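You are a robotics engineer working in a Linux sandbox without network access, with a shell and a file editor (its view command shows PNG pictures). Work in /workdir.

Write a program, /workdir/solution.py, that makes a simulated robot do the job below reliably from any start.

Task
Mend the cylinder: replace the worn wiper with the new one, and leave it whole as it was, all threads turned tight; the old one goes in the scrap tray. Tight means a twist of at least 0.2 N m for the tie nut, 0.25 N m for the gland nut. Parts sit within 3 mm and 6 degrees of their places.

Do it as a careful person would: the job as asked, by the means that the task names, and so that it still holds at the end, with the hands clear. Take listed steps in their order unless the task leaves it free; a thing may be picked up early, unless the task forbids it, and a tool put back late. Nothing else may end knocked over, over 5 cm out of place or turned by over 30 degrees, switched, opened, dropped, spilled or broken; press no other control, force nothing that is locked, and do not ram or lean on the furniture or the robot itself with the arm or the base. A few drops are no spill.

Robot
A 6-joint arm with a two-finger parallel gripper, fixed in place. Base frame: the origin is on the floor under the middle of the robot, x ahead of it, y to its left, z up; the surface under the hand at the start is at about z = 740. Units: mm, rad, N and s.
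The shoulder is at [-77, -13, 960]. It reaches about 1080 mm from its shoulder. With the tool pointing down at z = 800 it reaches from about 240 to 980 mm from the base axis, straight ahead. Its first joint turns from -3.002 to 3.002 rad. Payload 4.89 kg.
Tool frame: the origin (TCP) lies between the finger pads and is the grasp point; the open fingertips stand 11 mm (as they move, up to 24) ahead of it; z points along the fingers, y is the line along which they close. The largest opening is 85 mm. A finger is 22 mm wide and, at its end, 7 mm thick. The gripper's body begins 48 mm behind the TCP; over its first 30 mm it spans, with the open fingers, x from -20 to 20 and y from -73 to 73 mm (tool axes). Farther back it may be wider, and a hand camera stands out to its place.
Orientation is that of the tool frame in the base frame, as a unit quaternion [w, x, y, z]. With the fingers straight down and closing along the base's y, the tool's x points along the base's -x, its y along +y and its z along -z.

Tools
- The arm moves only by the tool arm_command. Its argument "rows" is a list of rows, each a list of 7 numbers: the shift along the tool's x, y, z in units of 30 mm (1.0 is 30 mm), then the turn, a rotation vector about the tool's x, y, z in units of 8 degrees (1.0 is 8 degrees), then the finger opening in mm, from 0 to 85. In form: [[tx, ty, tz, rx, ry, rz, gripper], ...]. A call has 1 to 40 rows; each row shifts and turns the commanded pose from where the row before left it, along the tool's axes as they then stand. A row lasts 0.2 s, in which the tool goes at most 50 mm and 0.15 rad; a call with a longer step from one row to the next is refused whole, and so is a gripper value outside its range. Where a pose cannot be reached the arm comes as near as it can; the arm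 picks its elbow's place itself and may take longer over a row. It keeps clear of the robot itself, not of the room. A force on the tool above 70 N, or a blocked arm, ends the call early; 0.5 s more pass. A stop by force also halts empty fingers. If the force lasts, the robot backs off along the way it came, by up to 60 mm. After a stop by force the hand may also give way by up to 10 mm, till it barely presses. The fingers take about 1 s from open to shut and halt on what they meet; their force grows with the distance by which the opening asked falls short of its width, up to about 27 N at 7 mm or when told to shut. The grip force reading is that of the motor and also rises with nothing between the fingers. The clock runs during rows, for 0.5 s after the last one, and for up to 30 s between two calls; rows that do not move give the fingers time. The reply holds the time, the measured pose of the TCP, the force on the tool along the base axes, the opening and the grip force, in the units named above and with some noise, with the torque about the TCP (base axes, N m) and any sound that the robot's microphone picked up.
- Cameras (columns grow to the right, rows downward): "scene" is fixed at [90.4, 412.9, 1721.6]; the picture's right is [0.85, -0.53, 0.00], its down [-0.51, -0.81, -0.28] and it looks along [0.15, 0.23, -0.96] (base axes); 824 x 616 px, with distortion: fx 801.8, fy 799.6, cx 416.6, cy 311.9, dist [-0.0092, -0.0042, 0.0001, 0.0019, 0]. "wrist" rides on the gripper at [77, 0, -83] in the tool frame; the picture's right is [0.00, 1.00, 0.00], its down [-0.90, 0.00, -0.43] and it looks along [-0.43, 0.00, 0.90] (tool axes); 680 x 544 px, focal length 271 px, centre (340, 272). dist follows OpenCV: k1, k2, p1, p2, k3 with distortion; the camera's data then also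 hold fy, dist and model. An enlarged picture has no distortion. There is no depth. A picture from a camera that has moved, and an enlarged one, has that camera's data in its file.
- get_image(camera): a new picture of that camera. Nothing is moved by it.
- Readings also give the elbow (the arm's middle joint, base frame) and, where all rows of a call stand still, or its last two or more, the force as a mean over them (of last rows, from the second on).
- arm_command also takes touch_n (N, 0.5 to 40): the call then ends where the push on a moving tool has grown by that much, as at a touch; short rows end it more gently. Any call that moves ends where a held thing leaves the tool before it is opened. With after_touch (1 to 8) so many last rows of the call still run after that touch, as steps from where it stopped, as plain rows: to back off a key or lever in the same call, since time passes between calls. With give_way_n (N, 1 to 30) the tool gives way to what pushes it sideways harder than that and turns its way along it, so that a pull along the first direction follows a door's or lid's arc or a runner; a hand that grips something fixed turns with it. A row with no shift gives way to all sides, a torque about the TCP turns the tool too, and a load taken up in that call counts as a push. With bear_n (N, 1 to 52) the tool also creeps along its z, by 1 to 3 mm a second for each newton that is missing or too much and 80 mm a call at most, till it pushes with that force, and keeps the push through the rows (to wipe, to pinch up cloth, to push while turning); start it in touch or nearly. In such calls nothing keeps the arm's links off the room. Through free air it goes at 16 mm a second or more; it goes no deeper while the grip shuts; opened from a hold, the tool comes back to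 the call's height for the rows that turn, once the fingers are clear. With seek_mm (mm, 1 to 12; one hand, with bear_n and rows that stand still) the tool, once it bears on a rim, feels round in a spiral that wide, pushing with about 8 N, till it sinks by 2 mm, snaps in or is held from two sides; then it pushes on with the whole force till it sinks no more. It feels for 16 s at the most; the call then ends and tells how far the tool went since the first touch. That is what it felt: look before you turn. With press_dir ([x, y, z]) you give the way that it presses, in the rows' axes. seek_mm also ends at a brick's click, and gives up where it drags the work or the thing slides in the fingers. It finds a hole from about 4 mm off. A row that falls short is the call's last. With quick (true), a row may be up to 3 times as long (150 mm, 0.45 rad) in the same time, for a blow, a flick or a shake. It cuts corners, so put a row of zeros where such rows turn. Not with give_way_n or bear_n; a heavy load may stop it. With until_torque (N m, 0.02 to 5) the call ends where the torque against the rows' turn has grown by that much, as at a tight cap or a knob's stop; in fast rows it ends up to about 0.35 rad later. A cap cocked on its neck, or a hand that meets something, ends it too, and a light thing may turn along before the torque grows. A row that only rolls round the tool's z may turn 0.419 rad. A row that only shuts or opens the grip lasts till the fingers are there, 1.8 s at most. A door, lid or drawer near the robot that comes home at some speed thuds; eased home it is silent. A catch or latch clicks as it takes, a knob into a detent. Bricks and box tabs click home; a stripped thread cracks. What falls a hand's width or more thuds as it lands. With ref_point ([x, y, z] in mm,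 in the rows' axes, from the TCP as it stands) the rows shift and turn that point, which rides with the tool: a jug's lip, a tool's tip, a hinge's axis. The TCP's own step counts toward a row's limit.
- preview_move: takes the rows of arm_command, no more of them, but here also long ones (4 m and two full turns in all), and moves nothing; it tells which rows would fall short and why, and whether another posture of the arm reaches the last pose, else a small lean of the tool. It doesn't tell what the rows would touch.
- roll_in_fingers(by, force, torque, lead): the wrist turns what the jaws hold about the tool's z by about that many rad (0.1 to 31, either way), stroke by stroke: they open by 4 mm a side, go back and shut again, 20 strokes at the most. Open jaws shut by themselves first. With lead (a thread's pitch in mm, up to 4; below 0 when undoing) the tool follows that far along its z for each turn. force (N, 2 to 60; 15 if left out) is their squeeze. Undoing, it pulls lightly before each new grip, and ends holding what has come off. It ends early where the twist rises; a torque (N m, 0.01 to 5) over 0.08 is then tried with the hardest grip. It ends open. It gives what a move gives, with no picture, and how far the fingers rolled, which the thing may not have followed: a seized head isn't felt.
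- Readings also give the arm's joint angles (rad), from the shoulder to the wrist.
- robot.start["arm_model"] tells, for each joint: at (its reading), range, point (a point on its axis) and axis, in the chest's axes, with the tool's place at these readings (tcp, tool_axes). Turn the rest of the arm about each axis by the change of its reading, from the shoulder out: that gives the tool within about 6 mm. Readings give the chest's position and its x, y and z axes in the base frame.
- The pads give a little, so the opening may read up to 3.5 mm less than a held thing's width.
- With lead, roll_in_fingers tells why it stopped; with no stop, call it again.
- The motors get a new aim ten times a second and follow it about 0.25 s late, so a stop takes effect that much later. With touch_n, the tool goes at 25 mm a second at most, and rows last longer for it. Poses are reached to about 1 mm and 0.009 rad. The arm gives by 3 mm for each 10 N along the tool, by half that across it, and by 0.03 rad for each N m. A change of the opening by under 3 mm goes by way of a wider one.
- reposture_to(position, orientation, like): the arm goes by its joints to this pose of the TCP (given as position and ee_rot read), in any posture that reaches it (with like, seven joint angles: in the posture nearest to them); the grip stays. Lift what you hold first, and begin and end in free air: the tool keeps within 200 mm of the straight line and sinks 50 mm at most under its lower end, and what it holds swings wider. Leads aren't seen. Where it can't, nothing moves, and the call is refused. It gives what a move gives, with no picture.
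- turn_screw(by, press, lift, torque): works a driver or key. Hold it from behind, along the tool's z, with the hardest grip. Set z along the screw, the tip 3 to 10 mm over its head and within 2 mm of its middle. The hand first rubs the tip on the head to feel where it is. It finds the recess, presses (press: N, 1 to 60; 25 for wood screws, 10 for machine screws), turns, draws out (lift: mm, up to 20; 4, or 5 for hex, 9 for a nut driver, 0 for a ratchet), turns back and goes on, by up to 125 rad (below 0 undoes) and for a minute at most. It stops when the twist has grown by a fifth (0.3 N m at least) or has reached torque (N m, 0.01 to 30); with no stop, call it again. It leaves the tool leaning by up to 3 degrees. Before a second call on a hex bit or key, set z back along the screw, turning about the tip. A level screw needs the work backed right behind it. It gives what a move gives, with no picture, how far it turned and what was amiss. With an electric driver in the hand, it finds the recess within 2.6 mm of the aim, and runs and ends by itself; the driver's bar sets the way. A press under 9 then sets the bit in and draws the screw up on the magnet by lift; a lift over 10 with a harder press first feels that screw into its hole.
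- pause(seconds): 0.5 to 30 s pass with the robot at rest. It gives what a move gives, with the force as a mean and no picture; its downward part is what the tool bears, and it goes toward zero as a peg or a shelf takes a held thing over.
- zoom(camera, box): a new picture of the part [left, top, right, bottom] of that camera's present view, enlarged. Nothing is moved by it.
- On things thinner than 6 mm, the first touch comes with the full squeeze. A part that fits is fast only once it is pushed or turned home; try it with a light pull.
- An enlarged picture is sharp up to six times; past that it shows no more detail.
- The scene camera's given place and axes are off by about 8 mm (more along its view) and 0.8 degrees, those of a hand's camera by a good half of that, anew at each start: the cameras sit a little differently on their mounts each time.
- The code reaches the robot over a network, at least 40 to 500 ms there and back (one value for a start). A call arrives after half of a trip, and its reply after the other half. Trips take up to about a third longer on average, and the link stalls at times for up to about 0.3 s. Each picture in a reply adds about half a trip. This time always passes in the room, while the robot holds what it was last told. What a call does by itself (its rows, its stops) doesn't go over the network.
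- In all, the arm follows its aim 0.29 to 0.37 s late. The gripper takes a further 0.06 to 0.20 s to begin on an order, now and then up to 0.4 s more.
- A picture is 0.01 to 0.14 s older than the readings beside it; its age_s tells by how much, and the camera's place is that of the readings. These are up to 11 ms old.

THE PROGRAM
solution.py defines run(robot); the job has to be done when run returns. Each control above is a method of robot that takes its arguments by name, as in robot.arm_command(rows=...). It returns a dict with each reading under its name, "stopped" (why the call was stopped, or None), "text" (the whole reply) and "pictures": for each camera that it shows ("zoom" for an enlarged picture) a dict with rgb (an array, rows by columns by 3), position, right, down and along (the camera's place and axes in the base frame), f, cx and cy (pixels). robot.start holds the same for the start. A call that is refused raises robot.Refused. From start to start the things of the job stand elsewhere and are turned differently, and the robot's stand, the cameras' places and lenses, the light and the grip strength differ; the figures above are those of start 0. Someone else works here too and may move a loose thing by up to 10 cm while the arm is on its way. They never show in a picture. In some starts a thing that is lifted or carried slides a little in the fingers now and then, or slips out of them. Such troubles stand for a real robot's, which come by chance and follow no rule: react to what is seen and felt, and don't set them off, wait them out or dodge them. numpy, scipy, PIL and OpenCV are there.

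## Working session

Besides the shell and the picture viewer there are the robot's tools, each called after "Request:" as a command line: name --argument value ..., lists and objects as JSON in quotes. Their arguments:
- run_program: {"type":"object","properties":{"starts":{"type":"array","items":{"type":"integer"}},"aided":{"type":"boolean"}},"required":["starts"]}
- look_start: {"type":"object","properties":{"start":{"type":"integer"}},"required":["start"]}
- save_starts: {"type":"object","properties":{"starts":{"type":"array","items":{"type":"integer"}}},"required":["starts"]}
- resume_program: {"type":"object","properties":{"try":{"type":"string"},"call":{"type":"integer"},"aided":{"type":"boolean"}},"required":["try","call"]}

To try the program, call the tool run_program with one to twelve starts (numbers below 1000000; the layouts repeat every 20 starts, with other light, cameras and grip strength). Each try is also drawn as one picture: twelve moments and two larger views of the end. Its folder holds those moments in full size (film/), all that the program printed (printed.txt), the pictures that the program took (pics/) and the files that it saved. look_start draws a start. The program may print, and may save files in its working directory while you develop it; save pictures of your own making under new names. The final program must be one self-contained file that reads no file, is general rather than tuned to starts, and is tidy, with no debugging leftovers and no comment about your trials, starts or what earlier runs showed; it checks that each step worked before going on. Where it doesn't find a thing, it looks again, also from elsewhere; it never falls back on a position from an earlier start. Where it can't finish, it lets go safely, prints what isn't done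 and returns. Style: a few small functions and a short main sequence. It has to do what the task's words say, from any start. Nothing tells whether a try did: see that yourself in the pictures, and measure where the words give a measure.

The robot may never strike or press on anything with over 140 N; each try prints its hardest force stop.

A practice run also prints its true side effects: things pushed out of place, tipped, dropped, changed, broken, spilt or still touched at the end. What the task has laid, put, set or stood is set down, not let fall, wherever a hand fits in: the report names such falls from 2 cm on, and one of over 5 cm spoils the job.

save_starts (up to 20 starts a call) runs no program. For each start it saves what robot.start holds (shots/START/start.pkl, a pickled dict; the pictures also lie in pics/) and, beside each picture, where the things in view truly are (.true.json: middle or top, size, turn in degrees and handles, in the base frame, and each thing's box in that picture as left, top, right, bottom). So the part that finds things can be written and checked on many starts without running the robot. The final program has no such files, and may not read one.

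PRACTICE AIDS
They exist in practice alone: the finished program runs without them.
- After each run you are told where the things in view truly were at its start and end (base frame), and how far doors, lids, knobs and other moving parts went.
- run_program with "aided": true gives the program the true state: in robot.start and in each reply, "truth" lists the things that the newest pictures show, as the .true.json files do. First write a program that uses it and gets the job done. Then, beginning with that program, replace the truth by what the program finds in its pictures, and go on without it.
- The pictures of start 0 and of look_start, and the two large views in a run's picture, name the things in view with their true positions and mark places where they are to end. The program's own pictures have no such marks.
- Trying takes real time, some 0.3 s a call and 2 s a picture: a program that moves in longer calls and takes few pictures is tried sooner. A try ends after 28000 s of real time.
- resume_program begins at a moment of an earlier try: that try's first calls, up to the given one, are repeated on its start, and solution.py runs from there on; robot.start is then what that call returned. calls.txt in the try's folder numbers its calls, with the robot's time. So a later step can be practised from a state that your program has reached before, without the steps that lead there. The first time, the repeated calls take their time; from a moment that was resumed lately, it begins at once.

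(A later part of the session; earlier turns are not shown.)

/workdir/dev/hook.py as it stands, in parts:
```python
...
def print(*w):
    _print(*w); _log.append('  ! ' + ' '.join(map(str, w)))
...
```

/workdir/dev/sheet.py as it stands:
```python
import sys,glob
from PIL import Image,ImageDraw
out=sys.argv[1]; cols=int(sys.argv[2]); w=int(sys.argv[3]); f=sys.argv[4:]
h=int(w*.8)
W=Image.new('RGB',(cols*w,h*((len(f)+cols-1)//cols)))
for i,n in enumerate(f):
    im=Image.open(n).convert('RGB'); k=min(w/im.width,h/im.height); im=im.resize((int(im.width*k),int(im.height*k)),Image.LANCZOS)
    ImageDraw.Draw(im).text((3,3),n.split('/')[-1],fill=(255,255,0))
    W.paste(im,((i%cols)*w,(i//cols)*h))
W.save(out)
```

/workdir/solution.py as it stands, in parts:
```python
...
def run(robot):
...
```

Request:
run_program --starts '[330,331,332,333,334,335,336,337,338,339]'

```text
start 330: the program ran to its end; ended at 1021 s after 662 calls; force stops 0; side effects: none; picture: runs/038_start330/film.png
truly, at the start (base frame, mm): cylinder head middle [719.0, 229.0, 834.0], turned -45.0 degrees; wiper middle [829.0, 109.0, 745.0], turned 167.0 degrees; tie nut middle [652.0, 241.0, 844.0], turned -45.0 degrees; tie nut middle [707.0, 296.0, 844.0], turned -45.0 degrees; tie nut middle [707.0, 185.0, 844.0], turned -45.0 degrees; tie nut middle [762.0, 241.0, 844.0], turned -45.0 degrees; port cap middle [653.0, 294.0, 776.0], turned -45.0 degrees; port cap middle [761.0, 187.0, 847.0], turned -45.0 degrees; gland nut middle [707.0, 241.0, 859.0], turned -45.0 degrees; clamp pad middle [707.0, 241.0, 896.0], turned -45.0 degrees; scrap top [652.0, 118.0, 744.0], turned -77.0 degrees; scrap tray middle [652.0, 118.0, 754.0], turned -77.0 degrees; leaflet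 middle [806.0, 448.0, 873.0], turned -34.0 degrees
truly, at the end (base frame, mm): cylinder head middle [719.0, 229.0, 834.0], turned -45.0 degrees; tie nut middle [652.0, 241.0, 844.0], turned -69.0 degrees; tie nut middle [707.0, 296.0, 844.0], turned -66.0 degrees; tie nut middle [707.0, 185.0, 844.0], turned -76.0 degrees; tie nut middle [762.0, 241.0, 844.0], turned -76.0 degrees; port cap middle [653.0, 294.0, 776.0], turned -45.0 degrees; port cap middle [761.0, 187.0, 847.0], turned -45.0 degrees; gland nut middle [707.0, 241.0, 859.0], turned 14.0 degrees; clamp pad middle [707.0, 241.0, 896.0], turned -39.0 degrees; worn wiper middle [653.0, 119.0, 749.0], turned -67.0 degrees; scrap top [652.0, 118.0, 744.0], turned -77.0 degrees; scrap tray middle [652.0, 118.0, 754.0], turned -77.0 degrees; leaflet middle [806.0, 448.0, 873.0], turned -34.0 degrees
The tie nut bore 0.43 N m.
The tie nut bore 0.42 N m.
The tie nut bore 0.44 N m.
The tie nut bore 0.41 N m.
Mishap: the fingers did not shut on the gland nut.
The gland nut bore 0.60 N m.
The cylinder is mended.

start 331: the program ran to its end; ended at 1074 s after 586 calls; force stops 0; side effects: none; picture: runs/038_start331/film.png
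truly, at the start (base frame, mm): cylinder barrel middle [672.0, 417.0, 793.0], turned -45.0 degrees; piston rod middle [672.0, 417.0, 835.0], turned -45.0 degrees; cylinder head middle [684.0, 405.0, 834.0], turned -45.0 degrees; wiper middle [583.0, 521.0, 745.0], turned -157.0 degrees; tie nut middle [617.0, 417.0, 844.0], turned -45.0 degrees; tie nut middle [672.0, 472.0, 844.0], turned -45.0 degrees; tie nut middle [672.0, 362.0, 844.0], turned -45.0 degrees; tie nut middle [727.0, 417.0, 844.0], turned -45.0 degrees; port cap middle [618.0, 471.0, 776.0], turned -45.0 degrees; port cap middle [725.0, 363.0, 847.0], turned -45.0 degrees; gland nut middle [672.0, 417.0, 859.0], turned -45.0 degrees; clamp pad middle [672.0, 417.0, 896.0], turned -45.0 degrees; scrap top [672.0, 246.0, 744.0], turned -171.0 degrees; scrap tray middle [672.0, 246.0, 754.0], turned -171.0 degrees
truly, at the end (base frame, mm): piston rod middle [672.0, 418.0, 835.0], turned -44.0 degrees; cylinder head middle [684.0, 405.0, 834.0], turned -45.0 degrees; tie nut middle [617.0, 417.0, 844.0], turned -70.0 degrees; tie nut middle [672.0, 472.0, 844.0], turned -67.0 degrees; tie nut middle [672.0, 362.0, 844.0], turned -77.0 degrees; tie nut middle [727.0, 417.0, 844.0], turned -76.0 degrees; port cap middle [618.0, 471.0, 776.0], turned -45.0 degrees; port cap middle [725.0, 363.0, 847.0], turned -45.0 degrees; gland nut middle [672.0, 417.0, 859.0], turned -8.0 degrees; clamp pad middle [672.0, 418.0, 896.0], turned -81.0 degrees; worn wiper middle [670.0, 246.0, 749.0], turned 1.0 degrees; scrap top [672.0, 246.0, 744.0], turned -171.0 degrees; scrap tray middle [672.0, 246.0, 754.0], turned -171.0 degrees; leaflet middle [851.0, 560.0, 873.0], turned -53.0 degrees
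The tie nut bore 0.46 N m.
The tie nut bore 0.45 N m.
The tie nut bore 0.45 N m.
The tie nut bore 0.46 N m.
The gland nut bore 0.63 N m.
The cylinder is mended.

start 332: the program ran to its end; ended at 721 s after 452 calls; force stops 0; side effects: none; picture: runs/038_start332/film.png
truly, at the start (base frame, mm): cylinder barrel middle [230.0, 670.0, 793.0], turned 0.0 degrees; piston rod middle [230.0, 670.0, 835.0], turned 0.0 degrees; cylinder head middle [247.0, 670.0, 834.0], turned 0.0 degrees; wiper middle [309.0, 525.0, 745.0], turned 159.0 degrees; tie nut middle [191.0, 631.0, 844.0], turned 0.0 degrees; tie nut middle [191.0, 709.0, 844.0], turned 0.0 degrees; tie nut middle [269.0, 631.0, 844.0], turned 0.0 degrees; tie nut middle [269.0, 709.0, 844.0], turned 0.0 degrees; port cap middle [154.0, 670.0, 776.0], turned 0.0 degrees; port cap middle [306.0, 670.0, 847.0], turned 0.0 degrees; gland nut middle [230.0, 670.0, 859.0], turned 0.0 degrees; clamp pad middle [230.0, 670.0, 896.0], turned 0.0 degrees; scrap top [391.0, 715.0, 744.0], turned -83.0 degrees
truly, at the end (base frame, mm): cylinder barrel middle [230.0, 670.0, 793.0], turned 0.0 degrees; piston rod middle [230.0, 670.0, 835.0], turned 0.0 degrees; cylinder head middle [247.0, 670.0, 834.0], turned 0.0 degrees; tie nut middle [191.0, 631.0, 844.0], turned -29.0 degrees; tie nut middle [191.0, 709.0, 844.0], turned -25.0 degrees; tie nut middle [269.0, 631.0, 844.0], turned -35.0 degrees; tie nut middle [269.0, 709.0, 844.0], turned -34.0 degrees; port cap middle [154.0, 670.0, 776.0], turned 0.0 degrees; port cap middle [306.0, 670.0, 847.0], turned 0.0 degrees; gland nut middle [230.0, 670.0, 859.0], turned 41.0 degrees; clamp pad middle [230.0, 670.0, 896.0],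 turned 1.0 degrees; worn wiper middle [392.0, 716.0, 749.0], turned 90.0 degrees; scrap top [391.0, 715.0, 744.0], turned -83.0 degrees; scrap tray middle [391.0, 715.0, 754.0], turned -83.0 degrees; leaflet middle [299.0, 920.0, 873.0], turned -2.0 degrees
The tie nut bore 0.52 N m.
The tie nut bore 0.53 N m.
The tie nut bore 0.53 N m.
The tie nut bore 0.54 N m.
The gland nut bore 0.72 N m.
The cylinder is mended.

start 333: the program ran to its end; ended at 833 s after 418 calls; force stops 0; side effects: none; picture: runs/038_start333/film.png
truly, at the start (base frame, mm): cylinder barrel middle [601.0, 417.0, 793.0], turned -45.0 degrees; piston rod middle [601.0, 417.0, 835.0], turned -45.0 degrees; cylinder head middle [613.0, 405.0, 834.0], turned -45.0 degrees; wiper middle [502.0, 525.0, 745.0], turned 91.0 degrees; tie nut middle [546.0, 417.0, 844.0], turned -45.0 degrees; tie nut middle [601.0, 472.0, 844.0], turned -45.0 degrees; tie nut middle [601.0, 362.0, 844.0], turned -45.0 degrees; tie nut middle [656.0, 417.0, 844.0], turned -45.0 degrees; port cap middle [547.0, 471.0, 776.0], turned -45.0 degrees; port cap middle [655.0, 364.0, 847.0], turned -45.0 degrees; gland nut middle [601.0, 417.0, 859.0], turned -45.0 degrees; clamp pad middle [601.0, 417.0, 896.0], turned -45.0 degrees; scrap top [764.0, 297.0, 744.0], turned -45.0 degrees
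truly, at the end (base frame, mm): piston rod middle [601.0, 417.0, 835.0], turned -45.0 degrees; cylinder head middle [613.0, 405.0, 834.0], turned -45.0 degrees; tie nut middle [546.0, 417.0, 844.0], turned -72.0 degrees; tie nut middle [601.0, 472.0, 844.0], turned -67.0 degrees; tie nut middle [601.0, 362.0, 844.0], turned -80.0 degrees; tie nut middle [656.0, 417.0, 844.0], turned -79.0 degrees; port cap middle [547.0, 471.0, 776.0], turned -45.0 degrees; port cap middle [655.0, 364.0, 847.0], turned -45.0 degrees; gland nut middle [601.0, 417.0, 859.0], turned -13.0 degrees; clamp pad middle [601.0, 417.0, 896.0], turned -57.0 degrees; worn wiper middle [764.0, 297.0, 749.0], turned -45.0 degrees; scrap top [764.0, 297.0, 744.0], turned -45.0 degrees; leaflet middle [794.0, 528.0, 873.0], turned -50.0 degrees; scrap tray middle [764.0, 297.0, 754.0], turned -45.0 degrees
The tie nut bore 0.53 N m.
The tie nut bore 0.51 N m.
The tie nut bore 0.52 N m.
The tie nut bore 0.54 N m.
Mishap: the fingers did not shut on the gland nut.
The gland nut bore 0.64 N m.
The cylinder is mended.

start 334: the program ran to its end; ended at 791 s after 563 calls; force stops 0; side effects: none; picture: runs/038_start334/film.png
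truly, at the start (base frame, mm): cylinder barrel middle [742.0, 417.0, 793.0], turned -45.0 degrees; piston rod middle [742.0, 417.0, 835.0], turned -45.0 degrees; cylinder head middle [754.0, 405.0, 834.0], turned -45.0 degrees; wiper middle [651.0, 278.0, 745.0], turned 174.0 degrees; tie nut middle [687.0, 417.0, 844.0], turned -45.0 degrees; tie nut middle [742.0, 472.0, 844.0], turned -45.0 degrees; tie nut middle [742.0, 362.0, 844.0], turned -45.0 degrees; tie nut middle [798.0, 417.0, 844.0], turned -45.0 degrees; port cap middle [689.0, 471.0, 776.0], turned -45.0 degrees; port cap middle [796.0, 364.0, 847.0], turned -45.0 degrees; gland nut middle [742.0, 417.0, 859.0], turned -45.0 degrees; clamp pad middle [742.0, 417.0, 896.0], turned -45.0 degrees; scrap top [887.0, 309.0, 744.0], turned -64.0 degrees
truly, at the end (base frame, mm): piston rod middle [742.0, 417.0, 835.0], turned -45.0 degrees; cylinder head middle [754.0, 405.0, 834.0], turned -45.0 degrees; tie nut middle [687.0, 417.0, 844.0], turned -70.0 degrees; tie nut middle [742.0, 472.0, 844.0], turned -67.0 degrees; tie nut middle [742.0, 362.0, 844.0], turned -78.0 degrees; tie nut middle [798.0, 417.0, 844.0], turned -77.0 degrees; port cap middle [689.0, 471.0, 776.0], turned -45.0 degrees; port cap middle [796.0, 364.0, 847.0], turned -45.0 degrees; gland nut middle [742.0, 417.0, 859.0], turned -5.0 degrees; clamp pad middle [742.0, 417.0, 896.0], turned -44.0 degrees; worn wiper middle [886.0, 308.0, 749.0], turned -57.0 degrees; scrap top [887.0, 309.0, 744.0], turned -64.0 degrees; scrap tray middle [887.0, 309.0, 754.0], turned -64.0 degrees; leaflet middle [798.0, 672.0, 873.0], turned -55.0 degrees
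The tie nut bore 0.46 N m.
The tie nut bore 0.45 N m.
The tie nut bore 0.47 N m.
The tie nut bore 0.42 N m.
The gland nut bore 0.63 N m.
The cylinder is mended.

start 335: the program ran to its end; ended at 882 s after 599 calls; force stops 0; side effects: none; picture: runs/038_start335/film.png
truly, at the start (base frame, mm): cylinder barrel middle [778.0, 382.0, 793.0], turned -45.0 degrees; piston rod middle [778.0, 382.0, 835.0], turned -45.0 degrees; cylinder head middle [790.0, 370.0, 834.0], turned -45.0 degrees; wiper middle [629.0, 433.0, 745.0], turned 17.0 degrees; tie nut middle [723.0, 382.0, 844.0], turned -45.0 degrees; tie nut middle [778.0, 437.0, 844.0], turned -45.0 degrees; tie nut middle [778.0, 327.0, 844.0], turned -45.0 degrees; tie nut middle [833.0, 382.0, 844.0], turned -45.0 degrees; port cap middle [724.0, 436.0, 776.0], turned -45.0 degrees; port cap middle [832.0, 328.0, 847.0], turned -45.0 degrees; gland nut middle [778.0, 382.0, 859.0], turned -45.0 degrees; clamp pad middle [778.0, 382.0, 896.0], turned -45.0 degrees; scrap top [940.0, 262.0, 744.0], turned -45.0 degrees
truly, at the end (base frame, mm): cylinder barrel middle [778.0, 382.0, 793.0], turned -45.0 degrees; piston rod middle [777.0, 382.0, 835.0], turned -45.0 degrees; cylinder head middle [790.0, 370.0, 834.0], turned -45.0 degrees; tie nut middle [723.0, 382.0, 844.0], turned -69.0 degrees; tie nut middle [778.0, 437.0, 844.0], turned -65.0 degrees; tie nut middle [778.0, 327.0, 844.0], turned -76.0 degrees; tie nut middle [833.0, 382.0, 844.0], turned -75.0 degrees; port cap middle [724.0, 436.0, 776.0], turned -45.0 degrees; port cap middle [832.0, 328.0, 847.0], turned -45.0 degrees; gland nut middle [778.0, 382.0, 859.0], turned -3.0 degrees; clamp pad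 middle [777.0, 382.0, 896.0], turned -55.0 degrees; worn wiper middle [937.0, 259.0, 749.0], turned -44.0 degrees; scrap top [940.0, 262.0, 744.0], turned -45.0 degrees; leaflet middle [888.0, 585.0, 873.0], turned -55.0 degrees; scrap tray middle [940.0, 262.0, 754.0], turned -45.0 degrees
The tie nut bore 0.43 N m.
The tie nut bore 0.41 N m.
The tie nut bore 0.43 N m.
The tie nut bore 0.42 N m.
Mishap: the fingers did not shut on the new wiper.
The gland nut bore 0.57 N m.
The cylinder is mended.

start 336: the program ran to its end; ended at 833 s after 458 calls; force stops 0; side effects: none; picture: runs/038_start336/film.png
truly, at the start (base frame, mm): cylinder barrel middle [720.0, -230.0, 793.0], turned -90.0 degrees; piston rod middle [720.0, -230.0, 835.0], turned -90.0 degrees; cylinder head middle [720.0, -247.0, 834.0], turned -90.0 degrees; wiper middle [798.0, -332.0, 745.0], turned -58.0 degrees; tie nut middle [681.0, -191.0, 844.0], turned -90.0 degrees; tie nut middle [759.0, -191.0, 844.0], turned -90.0 degrees; tie nut middle [681.0, -269.0, 844.0], turned -90.0 degrees; tie nut middle [759.0, -269.0, 844.0], turned -90.0 degrees; port cap middle [720.0, -154.0, 776.0], turned -90.0 degrees; port cap middle [720.0, -306.0, 847.0], turned -90.0 degrees; gland nut middle [720.0, -230.0, 859.0], turned -90.0 degrees; clamp pad middle [720.0, -230.0, 896.0], turned -90.0 degrees; scrap top [650.0, -489.0, 744.0], turned 95.0 degrees
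truly, at the end (base frame, mm): piston rod middle [720.0, -230.0, 835.0], turned -90.0 degrees; cylinder head middle [720.0, -247.0, 834.0], turned -90.0 degrees; tie nut middle [681.0, -191.0, 844.0], turned -119.0 degrees; tie nut middle [759.0, -191.0, 844.0], turned -114.0 degrees; tie nut middle [681.0, -269.0, 844.0], turned -125.0 degrees; tie nut middle [759.0, -269.0, 844.0], turned -124.0 degrees; port cap middle [720.0, -154.0, 776.0], turned -90.0 degrees; port cap middle [720.0, -306.0, 847.0], turned -90.0 degrees; gland nut middle [720.0, -230.0, 859.0], turned -35.0 degrees; clamp pad middle [720.0, -230.0, 896.0], turned -90.0 degrees; worn wiper middle [649.0, -489.0, 749.0], turned -90.0 degrees; scrap top [650.0, -489.0, 744.0], turned 95.0 degrees; leaflet middle [942.0, -150.0, 873.0], turned -89.0 degrees; scrap tray middle [650.0, -489.0, 754.0], turned 95.0 degrees
The tie nut bore 0.51 N m.
The tie nut bore 0.51 N m.
The tie nut bore 0.57 N m.
The tie nut bore 0.53 N m.
Mishap: the gland nut left the fingers.
The gland nut bore 0.68 N m.
The cylinder is mended.

start 337: the program ran to its end; ended at 910 s after 591 calls; force stops 0; side effects: none; picture: runs/038_start337/film.png
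truly, at the start (base frame, mm): cylinder barrel middle [230.0, 620.0, 793.0], turned 0.0 degrees; piston rod middle [230.0, 620.0, 835.0], turned 0.0 degrees; cylinder head middle [247.0, 620.0, 834.0], turned 0.0 degrees; wiper middle [370.0, 491.0, 745.0], turned -125.0 degrees; tie nut middle [191.0, 581.0, 844.0], turned 0.0 degrees; tie nut middle [191.0, 659.0, 844.0], turned 0.0 degrees; tie nut middle [269.0, 581.0, 844.0], turned 0.0 degrees; tie nut middle [269.0, 659.0, 844.0], turned 0.0 degrees; port cap middle [154.0, 620.0, 776.0], turned 0.0 degrees; port cap middle [306.0, 620.0, 847.0], turned 0.0 degrees; gland nut middle [230.0, 620.0, 859.0], turned 0.0 degrees; clamp pad middle [230.0, 620.0, 896.0], turned 0.0 degrees; scrap top [482.0, 581.0, 744.0], turned -133.0 degrees
truly, at the end (base frame, mm): piston rod middle [230.0, 620.0, 835.0], turned 0.0 degrees; cylinder head middle [247.0, 620.0, 834.0], turned 0.0 degrees; tie nut middle [191.0, 581.0, 844.0], turned -27.0 degrees; tie nut middle [191.0, 659.0, 844.0], turned -22.0 degrees; tie nut middle [269.0, 581.0, 844.0], turned -33.0 degrees; tie nut middle [269.0, 659.0, 844.0], turned -32.0 degrees; port cap middle [154.0, 620.0, 776.0], turned 0.0 degrees; port cap middle [306.0, 620.0, 847.0], turned 0.0 degrees; gland nut middle [230.0, 620.0, 859.0], turned 44.0 degrees; clamp pad middle [230.0, 620.0, 896.0], turned -1.0 degrees; worn wiper middle [483.0, 579.0, 749.0], turned 38.0 degrees; scrap top [482.0, 581.0, 744.0], turned -133.0 degrees; leaflet middle [282.0, 813.0, 873.0], turned 8.0 degrees; scrap tray middle [482.0, 581.0, 754.0], turned -133.0 degrees
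The tie nut bore 0.47 N m.
The tie nut bore 0.48 N m.
The tie nut bore 0.49 N m.
The tie nut bore 0.46 N m.
The gland nut bore 0.63 N m.
The cylinder is mended.

start 338: the program ran to its end; ended at 886 s after 605 calls; force stops 0; side effects: none; picture: runs/038_start338/film.png
truly, at the start (base frame, mm): cylinder barrel middle [707.0, 311.0, 793.0], turned -45.0 degrees; piston rod middle [707.0, 311.0, 835.0], turned -45.0 degrees; cylinder head middle [719.0, 299.0, 834.0], turned -45.0 degrees; wiper middle [879.0, 250.0, 745.0], turned 55.0 degrees; tie nut middle [652.0, 311.0, 844.0], turned -45.0 degrees; tie nut middle [707.0, 366.0, 844.0], turned -45.0 degrees; tie nut middle [707.0, 256.0, 844.0], turned -45.0 degrees; tie nut middle [762.0, 311.0, 844.0], turned -45.0 degrees; port cap middle [653.0, 365.0, 776.0], turned -45.0 degrees; port cap middle [761.0, 258.0, 847.0], turned -45.0 degrees; gland nut middle [707.0, 311.0, 859.0], turned -45.0 degrees; clamp pad middle [707.0, 311.0, 896.0], turned -45.0 degrees; scrap top [677.0, 105.0, 744.0], turned 116.0 degrees
truly, at the end (base frame, mm): piston rod middle [707.0, 311.0, 835.0], turned -45.0 degrees; cylinder head middle [719.0, 299.0, 834.0], turned -45.0 degrees; tie nut middle [652.0, 311.0, 844.0], turned -73.0 degrees; tie nut middle [707.0, 366.0, 844.0], turned -69.0 degrees; tie nut middle [707.0, 256.0, 844.0], turned -79.0 degrees; tie nut middle [762.0, 311.0, 844.0], turned -79.0 degrees; port cap middle [653.0, 365.0, 776.0], turned -45.0 degrees; port cap middle [761.0, 258.0, 847.0], turned -45.0 degrees; gland nut middle [707.0, 311.0, 859.0], turned 10.0 degrees; clamp pad middle [707.0, 311.0, 896.0], turned 0.0 degrees; worn wiper middle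 [676.0, 104.0, 749.0], turned -38.0 degrees; scrap top [677.0, 105.0, 744.0], turned 116.0 degrees; scrap tray middle [677.0, 105.0, 754.0], turned 116.0 degrees; leaflet middle [926.0, 453.0, 873.0], turned -47.0 degrees
Mishap: the clamp pad left the fingers.
The tie nut bore 0.51 N m.
The tie nut bore 0.54 N m.
The tie nut bore 0.52 N m.
The tie nut bore 0.51 N m.
Mishap: the new wiper left the fingers.
The gland nut bore 0.70 N m.
Mishap: the fingers did not shut on the clamp pad.
The cylinder is mended.

start 339: the program ran to its end; ended at 747 s after 505 calls; force stops 0; side effects: none; picture: runs/038_start339/film.png
truly, at the start (base frame, mm): cylinder barrel middle [707.0, 311.0, 793.0], turned -45.0 degrees; piston rod middle [707.0, 311.0, 835.0], turned -45.0 degrees; cylinder head middle [719.0, 299.0, 834.0], turned -45.0 degrees; wiper middle [588.0, 277.0, 745.0], turned 94.0 degrees; tie nut middle [652.0, 311.0, 844.0], turned -45.0 degrees; tie nut middle [707.0, 366.0, 844.0], turned -45.0 degrees; tie nut middle [707.0, 256.0, 844.0], turned -45.0 degrees; tie nut middle [762.0, 311.0, 844.0], turned -45.0 degrees; port cap middle [653.0, 365.0, 776.0], turned -45.0 degrees; port cap middle [761.0, 258.0, 847.0], turned -45.0 degrees; gland nut middle [707.0, 311.0, 859.0], turned -45.0 degrees; clamp pad middle [707.0, 311.0, 896.0], turned -45.0 degrees; scrap top [658.0, 134.0, 744.0], turned 54.0 degrees; scrap tray middle [658.0, 134.0, 754.0], turned 54.0 degrees
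truly, at the end (base frame, mm): piston rod middle [707.0, 311.0, 835.0], turned -45.0 degrees; cylinder head middle [719.0, 299.0, 834.0], turned -45.0 degrees; tie nut middle [652.0, 311.0, 844.0], turned -73.0 degrees; tie nut middle [707.0, 366.0, 844.0], turned -69.0 degrees; tie nut middle [707.0, 256.0, 844.0], turned -79.0 degrees; tie nut middle [762.0, 311.0, 844.0], turned -78.0 degrees; port cap middle [653.0, 365.0, 776.0], turned -45.0 degrees; port cap middle [761.0, 258.0, 847.0], turned -45.0 degrees; gland nut middle [707.0, 311.0, 859.0], turned 2.0 degrees; clamp pad middle [707.0, 311.0, 896.0], turned -45.0 degrees; worn wiper middle [657.0, 134.0, 749.0], turned -119.0 degrees; scrap top [658.0, 134.0, 744.0], turned 54.0 degrees; scrap tray middle [658.0, 134.0, 754.0], turned 54.0 degrees; leaflet middle [787.0, 548.0, 873.0], turned -48.0 degrees
The tie nut bore 0.52 N m.
The tie nut bore 0.54 N m.
The tie nut bore 0.51 N m.
The tie nut bore 0.53 N m.
The gland nut bore 0.74 N m.
The cylinder is mended.
```

```bash
cd /workdir && cat > /tmp/pick2.py <<'E'
import glob,json,numpy as np,subprocess,re
from PIL import Image
W=[];F=[];M=[[],[]];tie=[];gl=[]
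for d in sorted(glob.glob('runs/03[78]_start*')):
    Z=sorted(glob.glob(d+'/pics/*_zoom.png')); G=[]
    for f in Z:
        a=np.array(Image.open(f).convert('RGB')).astype(float)+6
        h,w,_=a.shape; c=a[h//4:3*h//4,w//4:3*w//4]
        if (((c[...,1]-c[...,0])/(c[...,1]+c[...,0]))>0.15).mean()>0.03: G.append(f)
    W.append(G[-1]); F.append(Z[-1])
    t=open(d+'/printed.txt').read()
    tie+=map(float,re.findall(r'tie nut bore ([\d.]+) N',t)); gl+=map(float,re.findall(r'gland nut bore ([\d.]+) N',t))
    P=sorted(glob.glob(d+'/pics/*_wrist.png'))
    if 'did not shut' in t:
        k={'228':-3,'330':-3,'333':-3,'335':-4,'338':-2}[d[-3:]]
        M[0].append(P[k]); M[1].append(P[k+1])
print(len(tie),min(tie),max(tie),len(gl),min(gl),max(gl))
S=lambda o,c,w,f:subprocess.run(['python3','dev/sheet.py',o,str(c),str(w)]+f)
S('v/f_wiper.png',5,300,W); S('v/f_final.png',5,300,F); S('v/f_missed.png',5,340,M[0]+M[1])
E
python3 /tmp/pick2.py; cmp solution.py runs/038_start339/solution.py && echo "solution.py is the file that was run"
```

```text
80 0.41 0.6 20 0.57 0.74
solution.py is the file that was run
```

View /workdir/v/f_wiper.png

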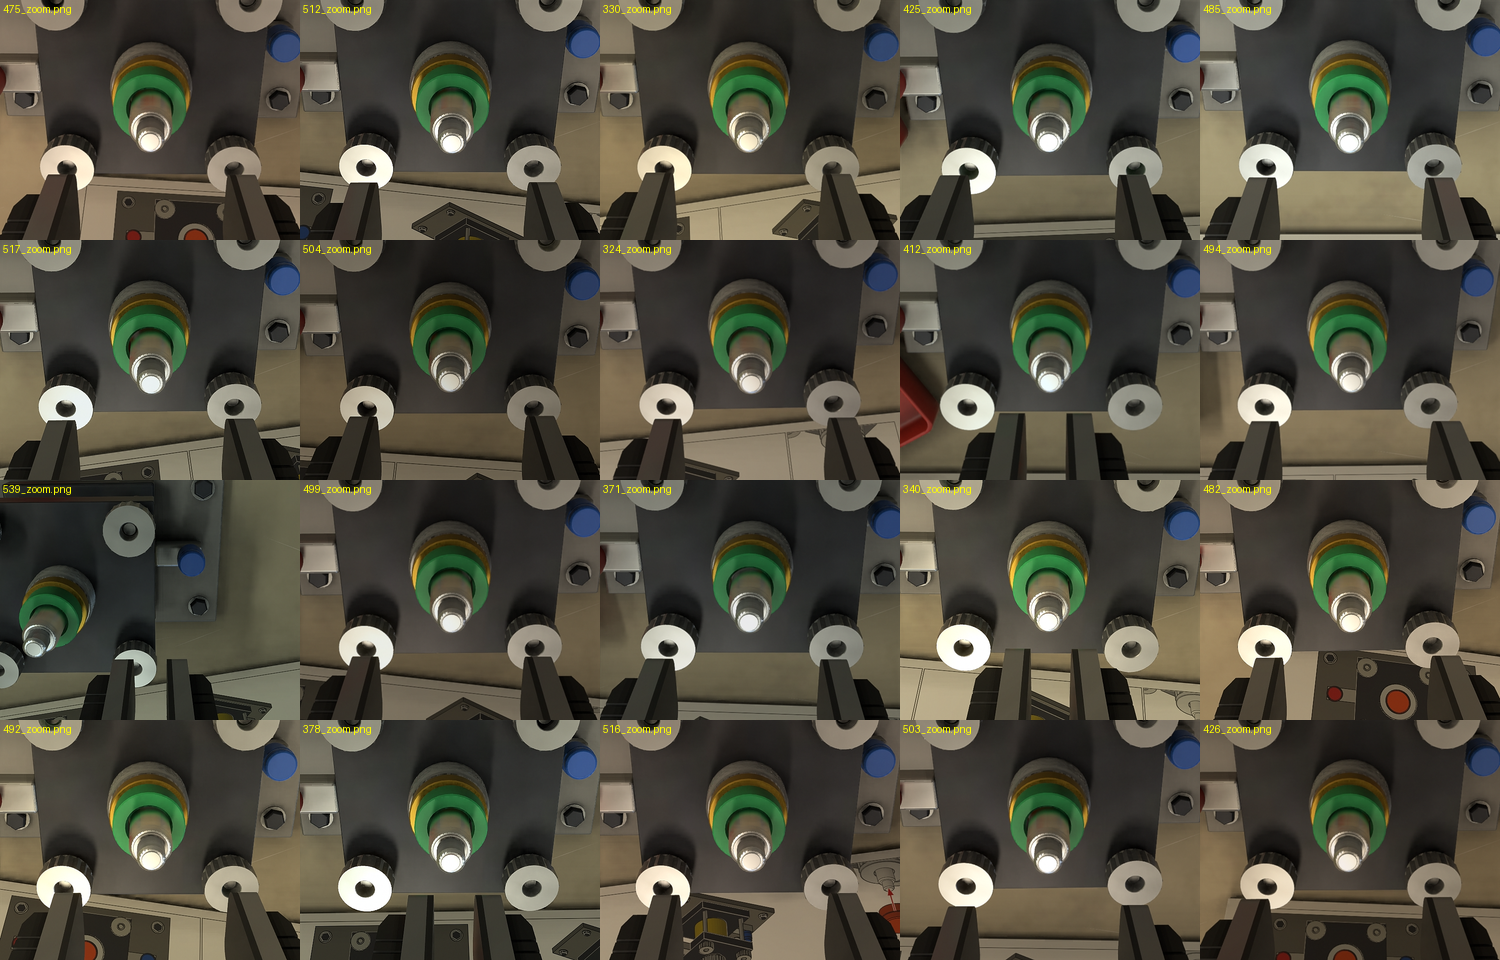

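View /workdir/v/f_final.png

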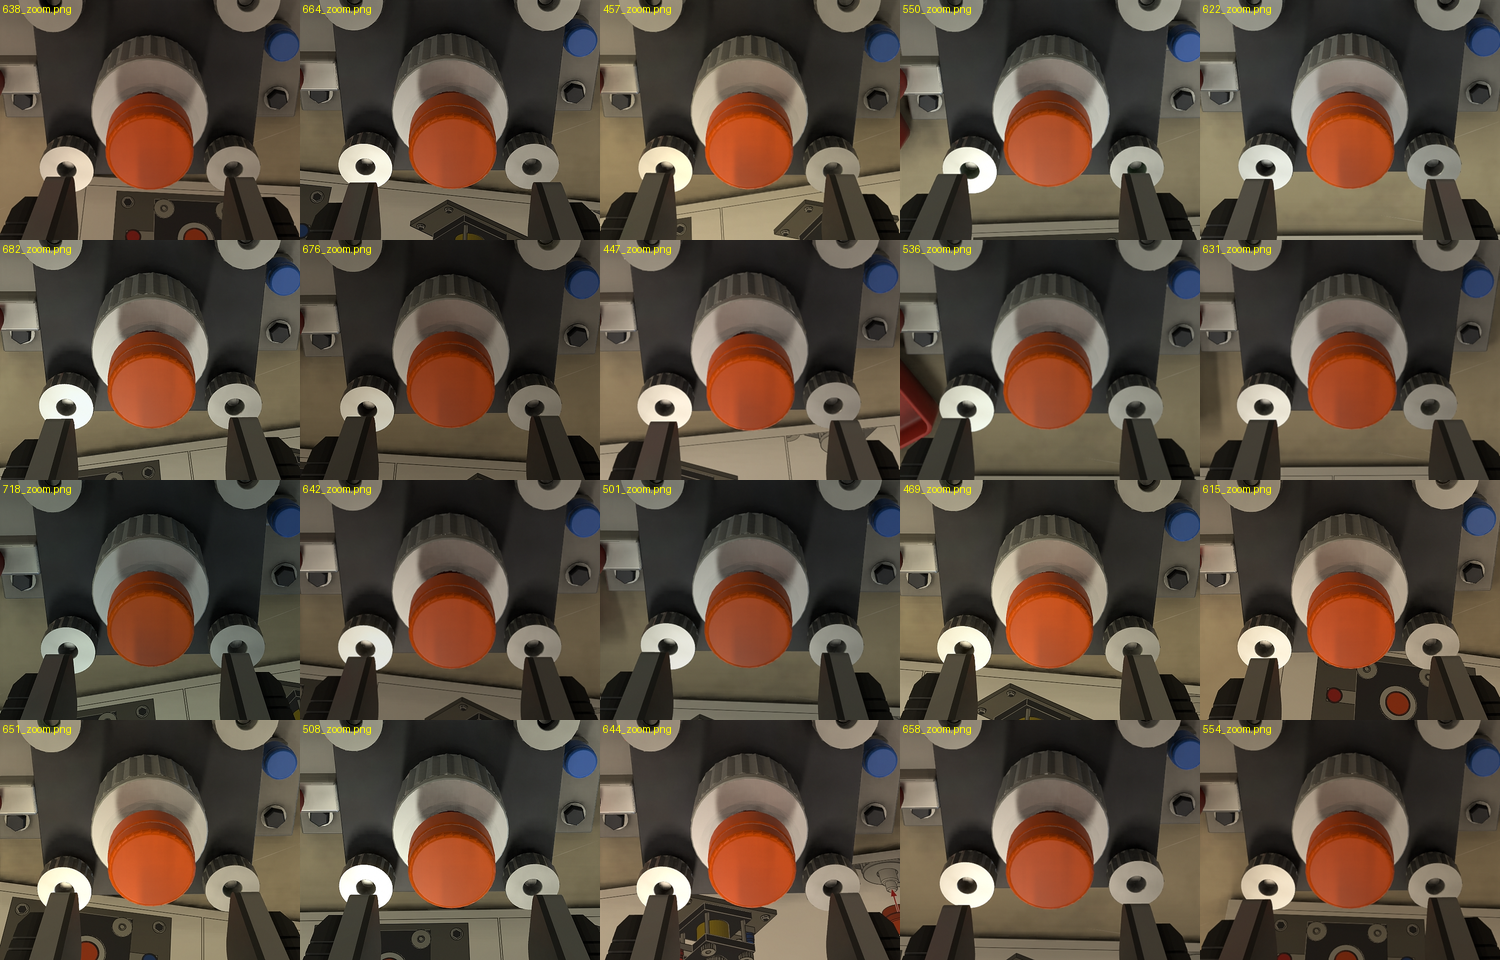

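View /workdir/v/f_missed.png

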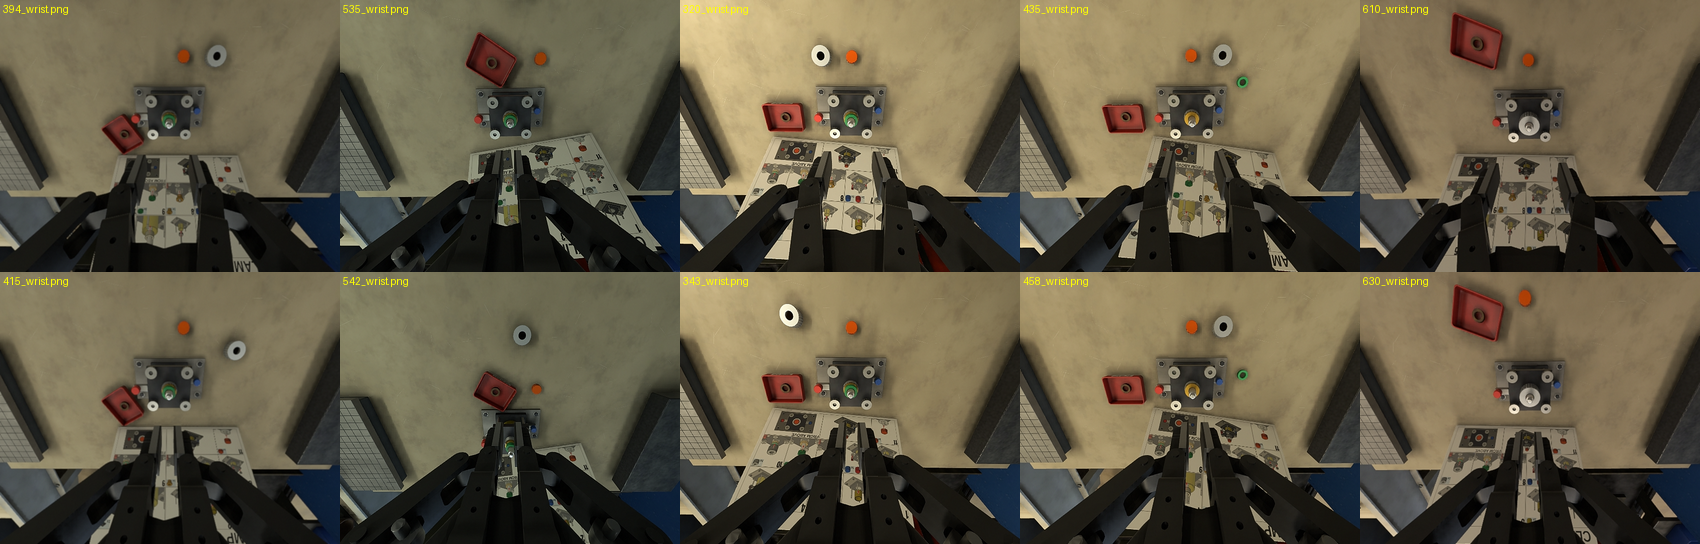

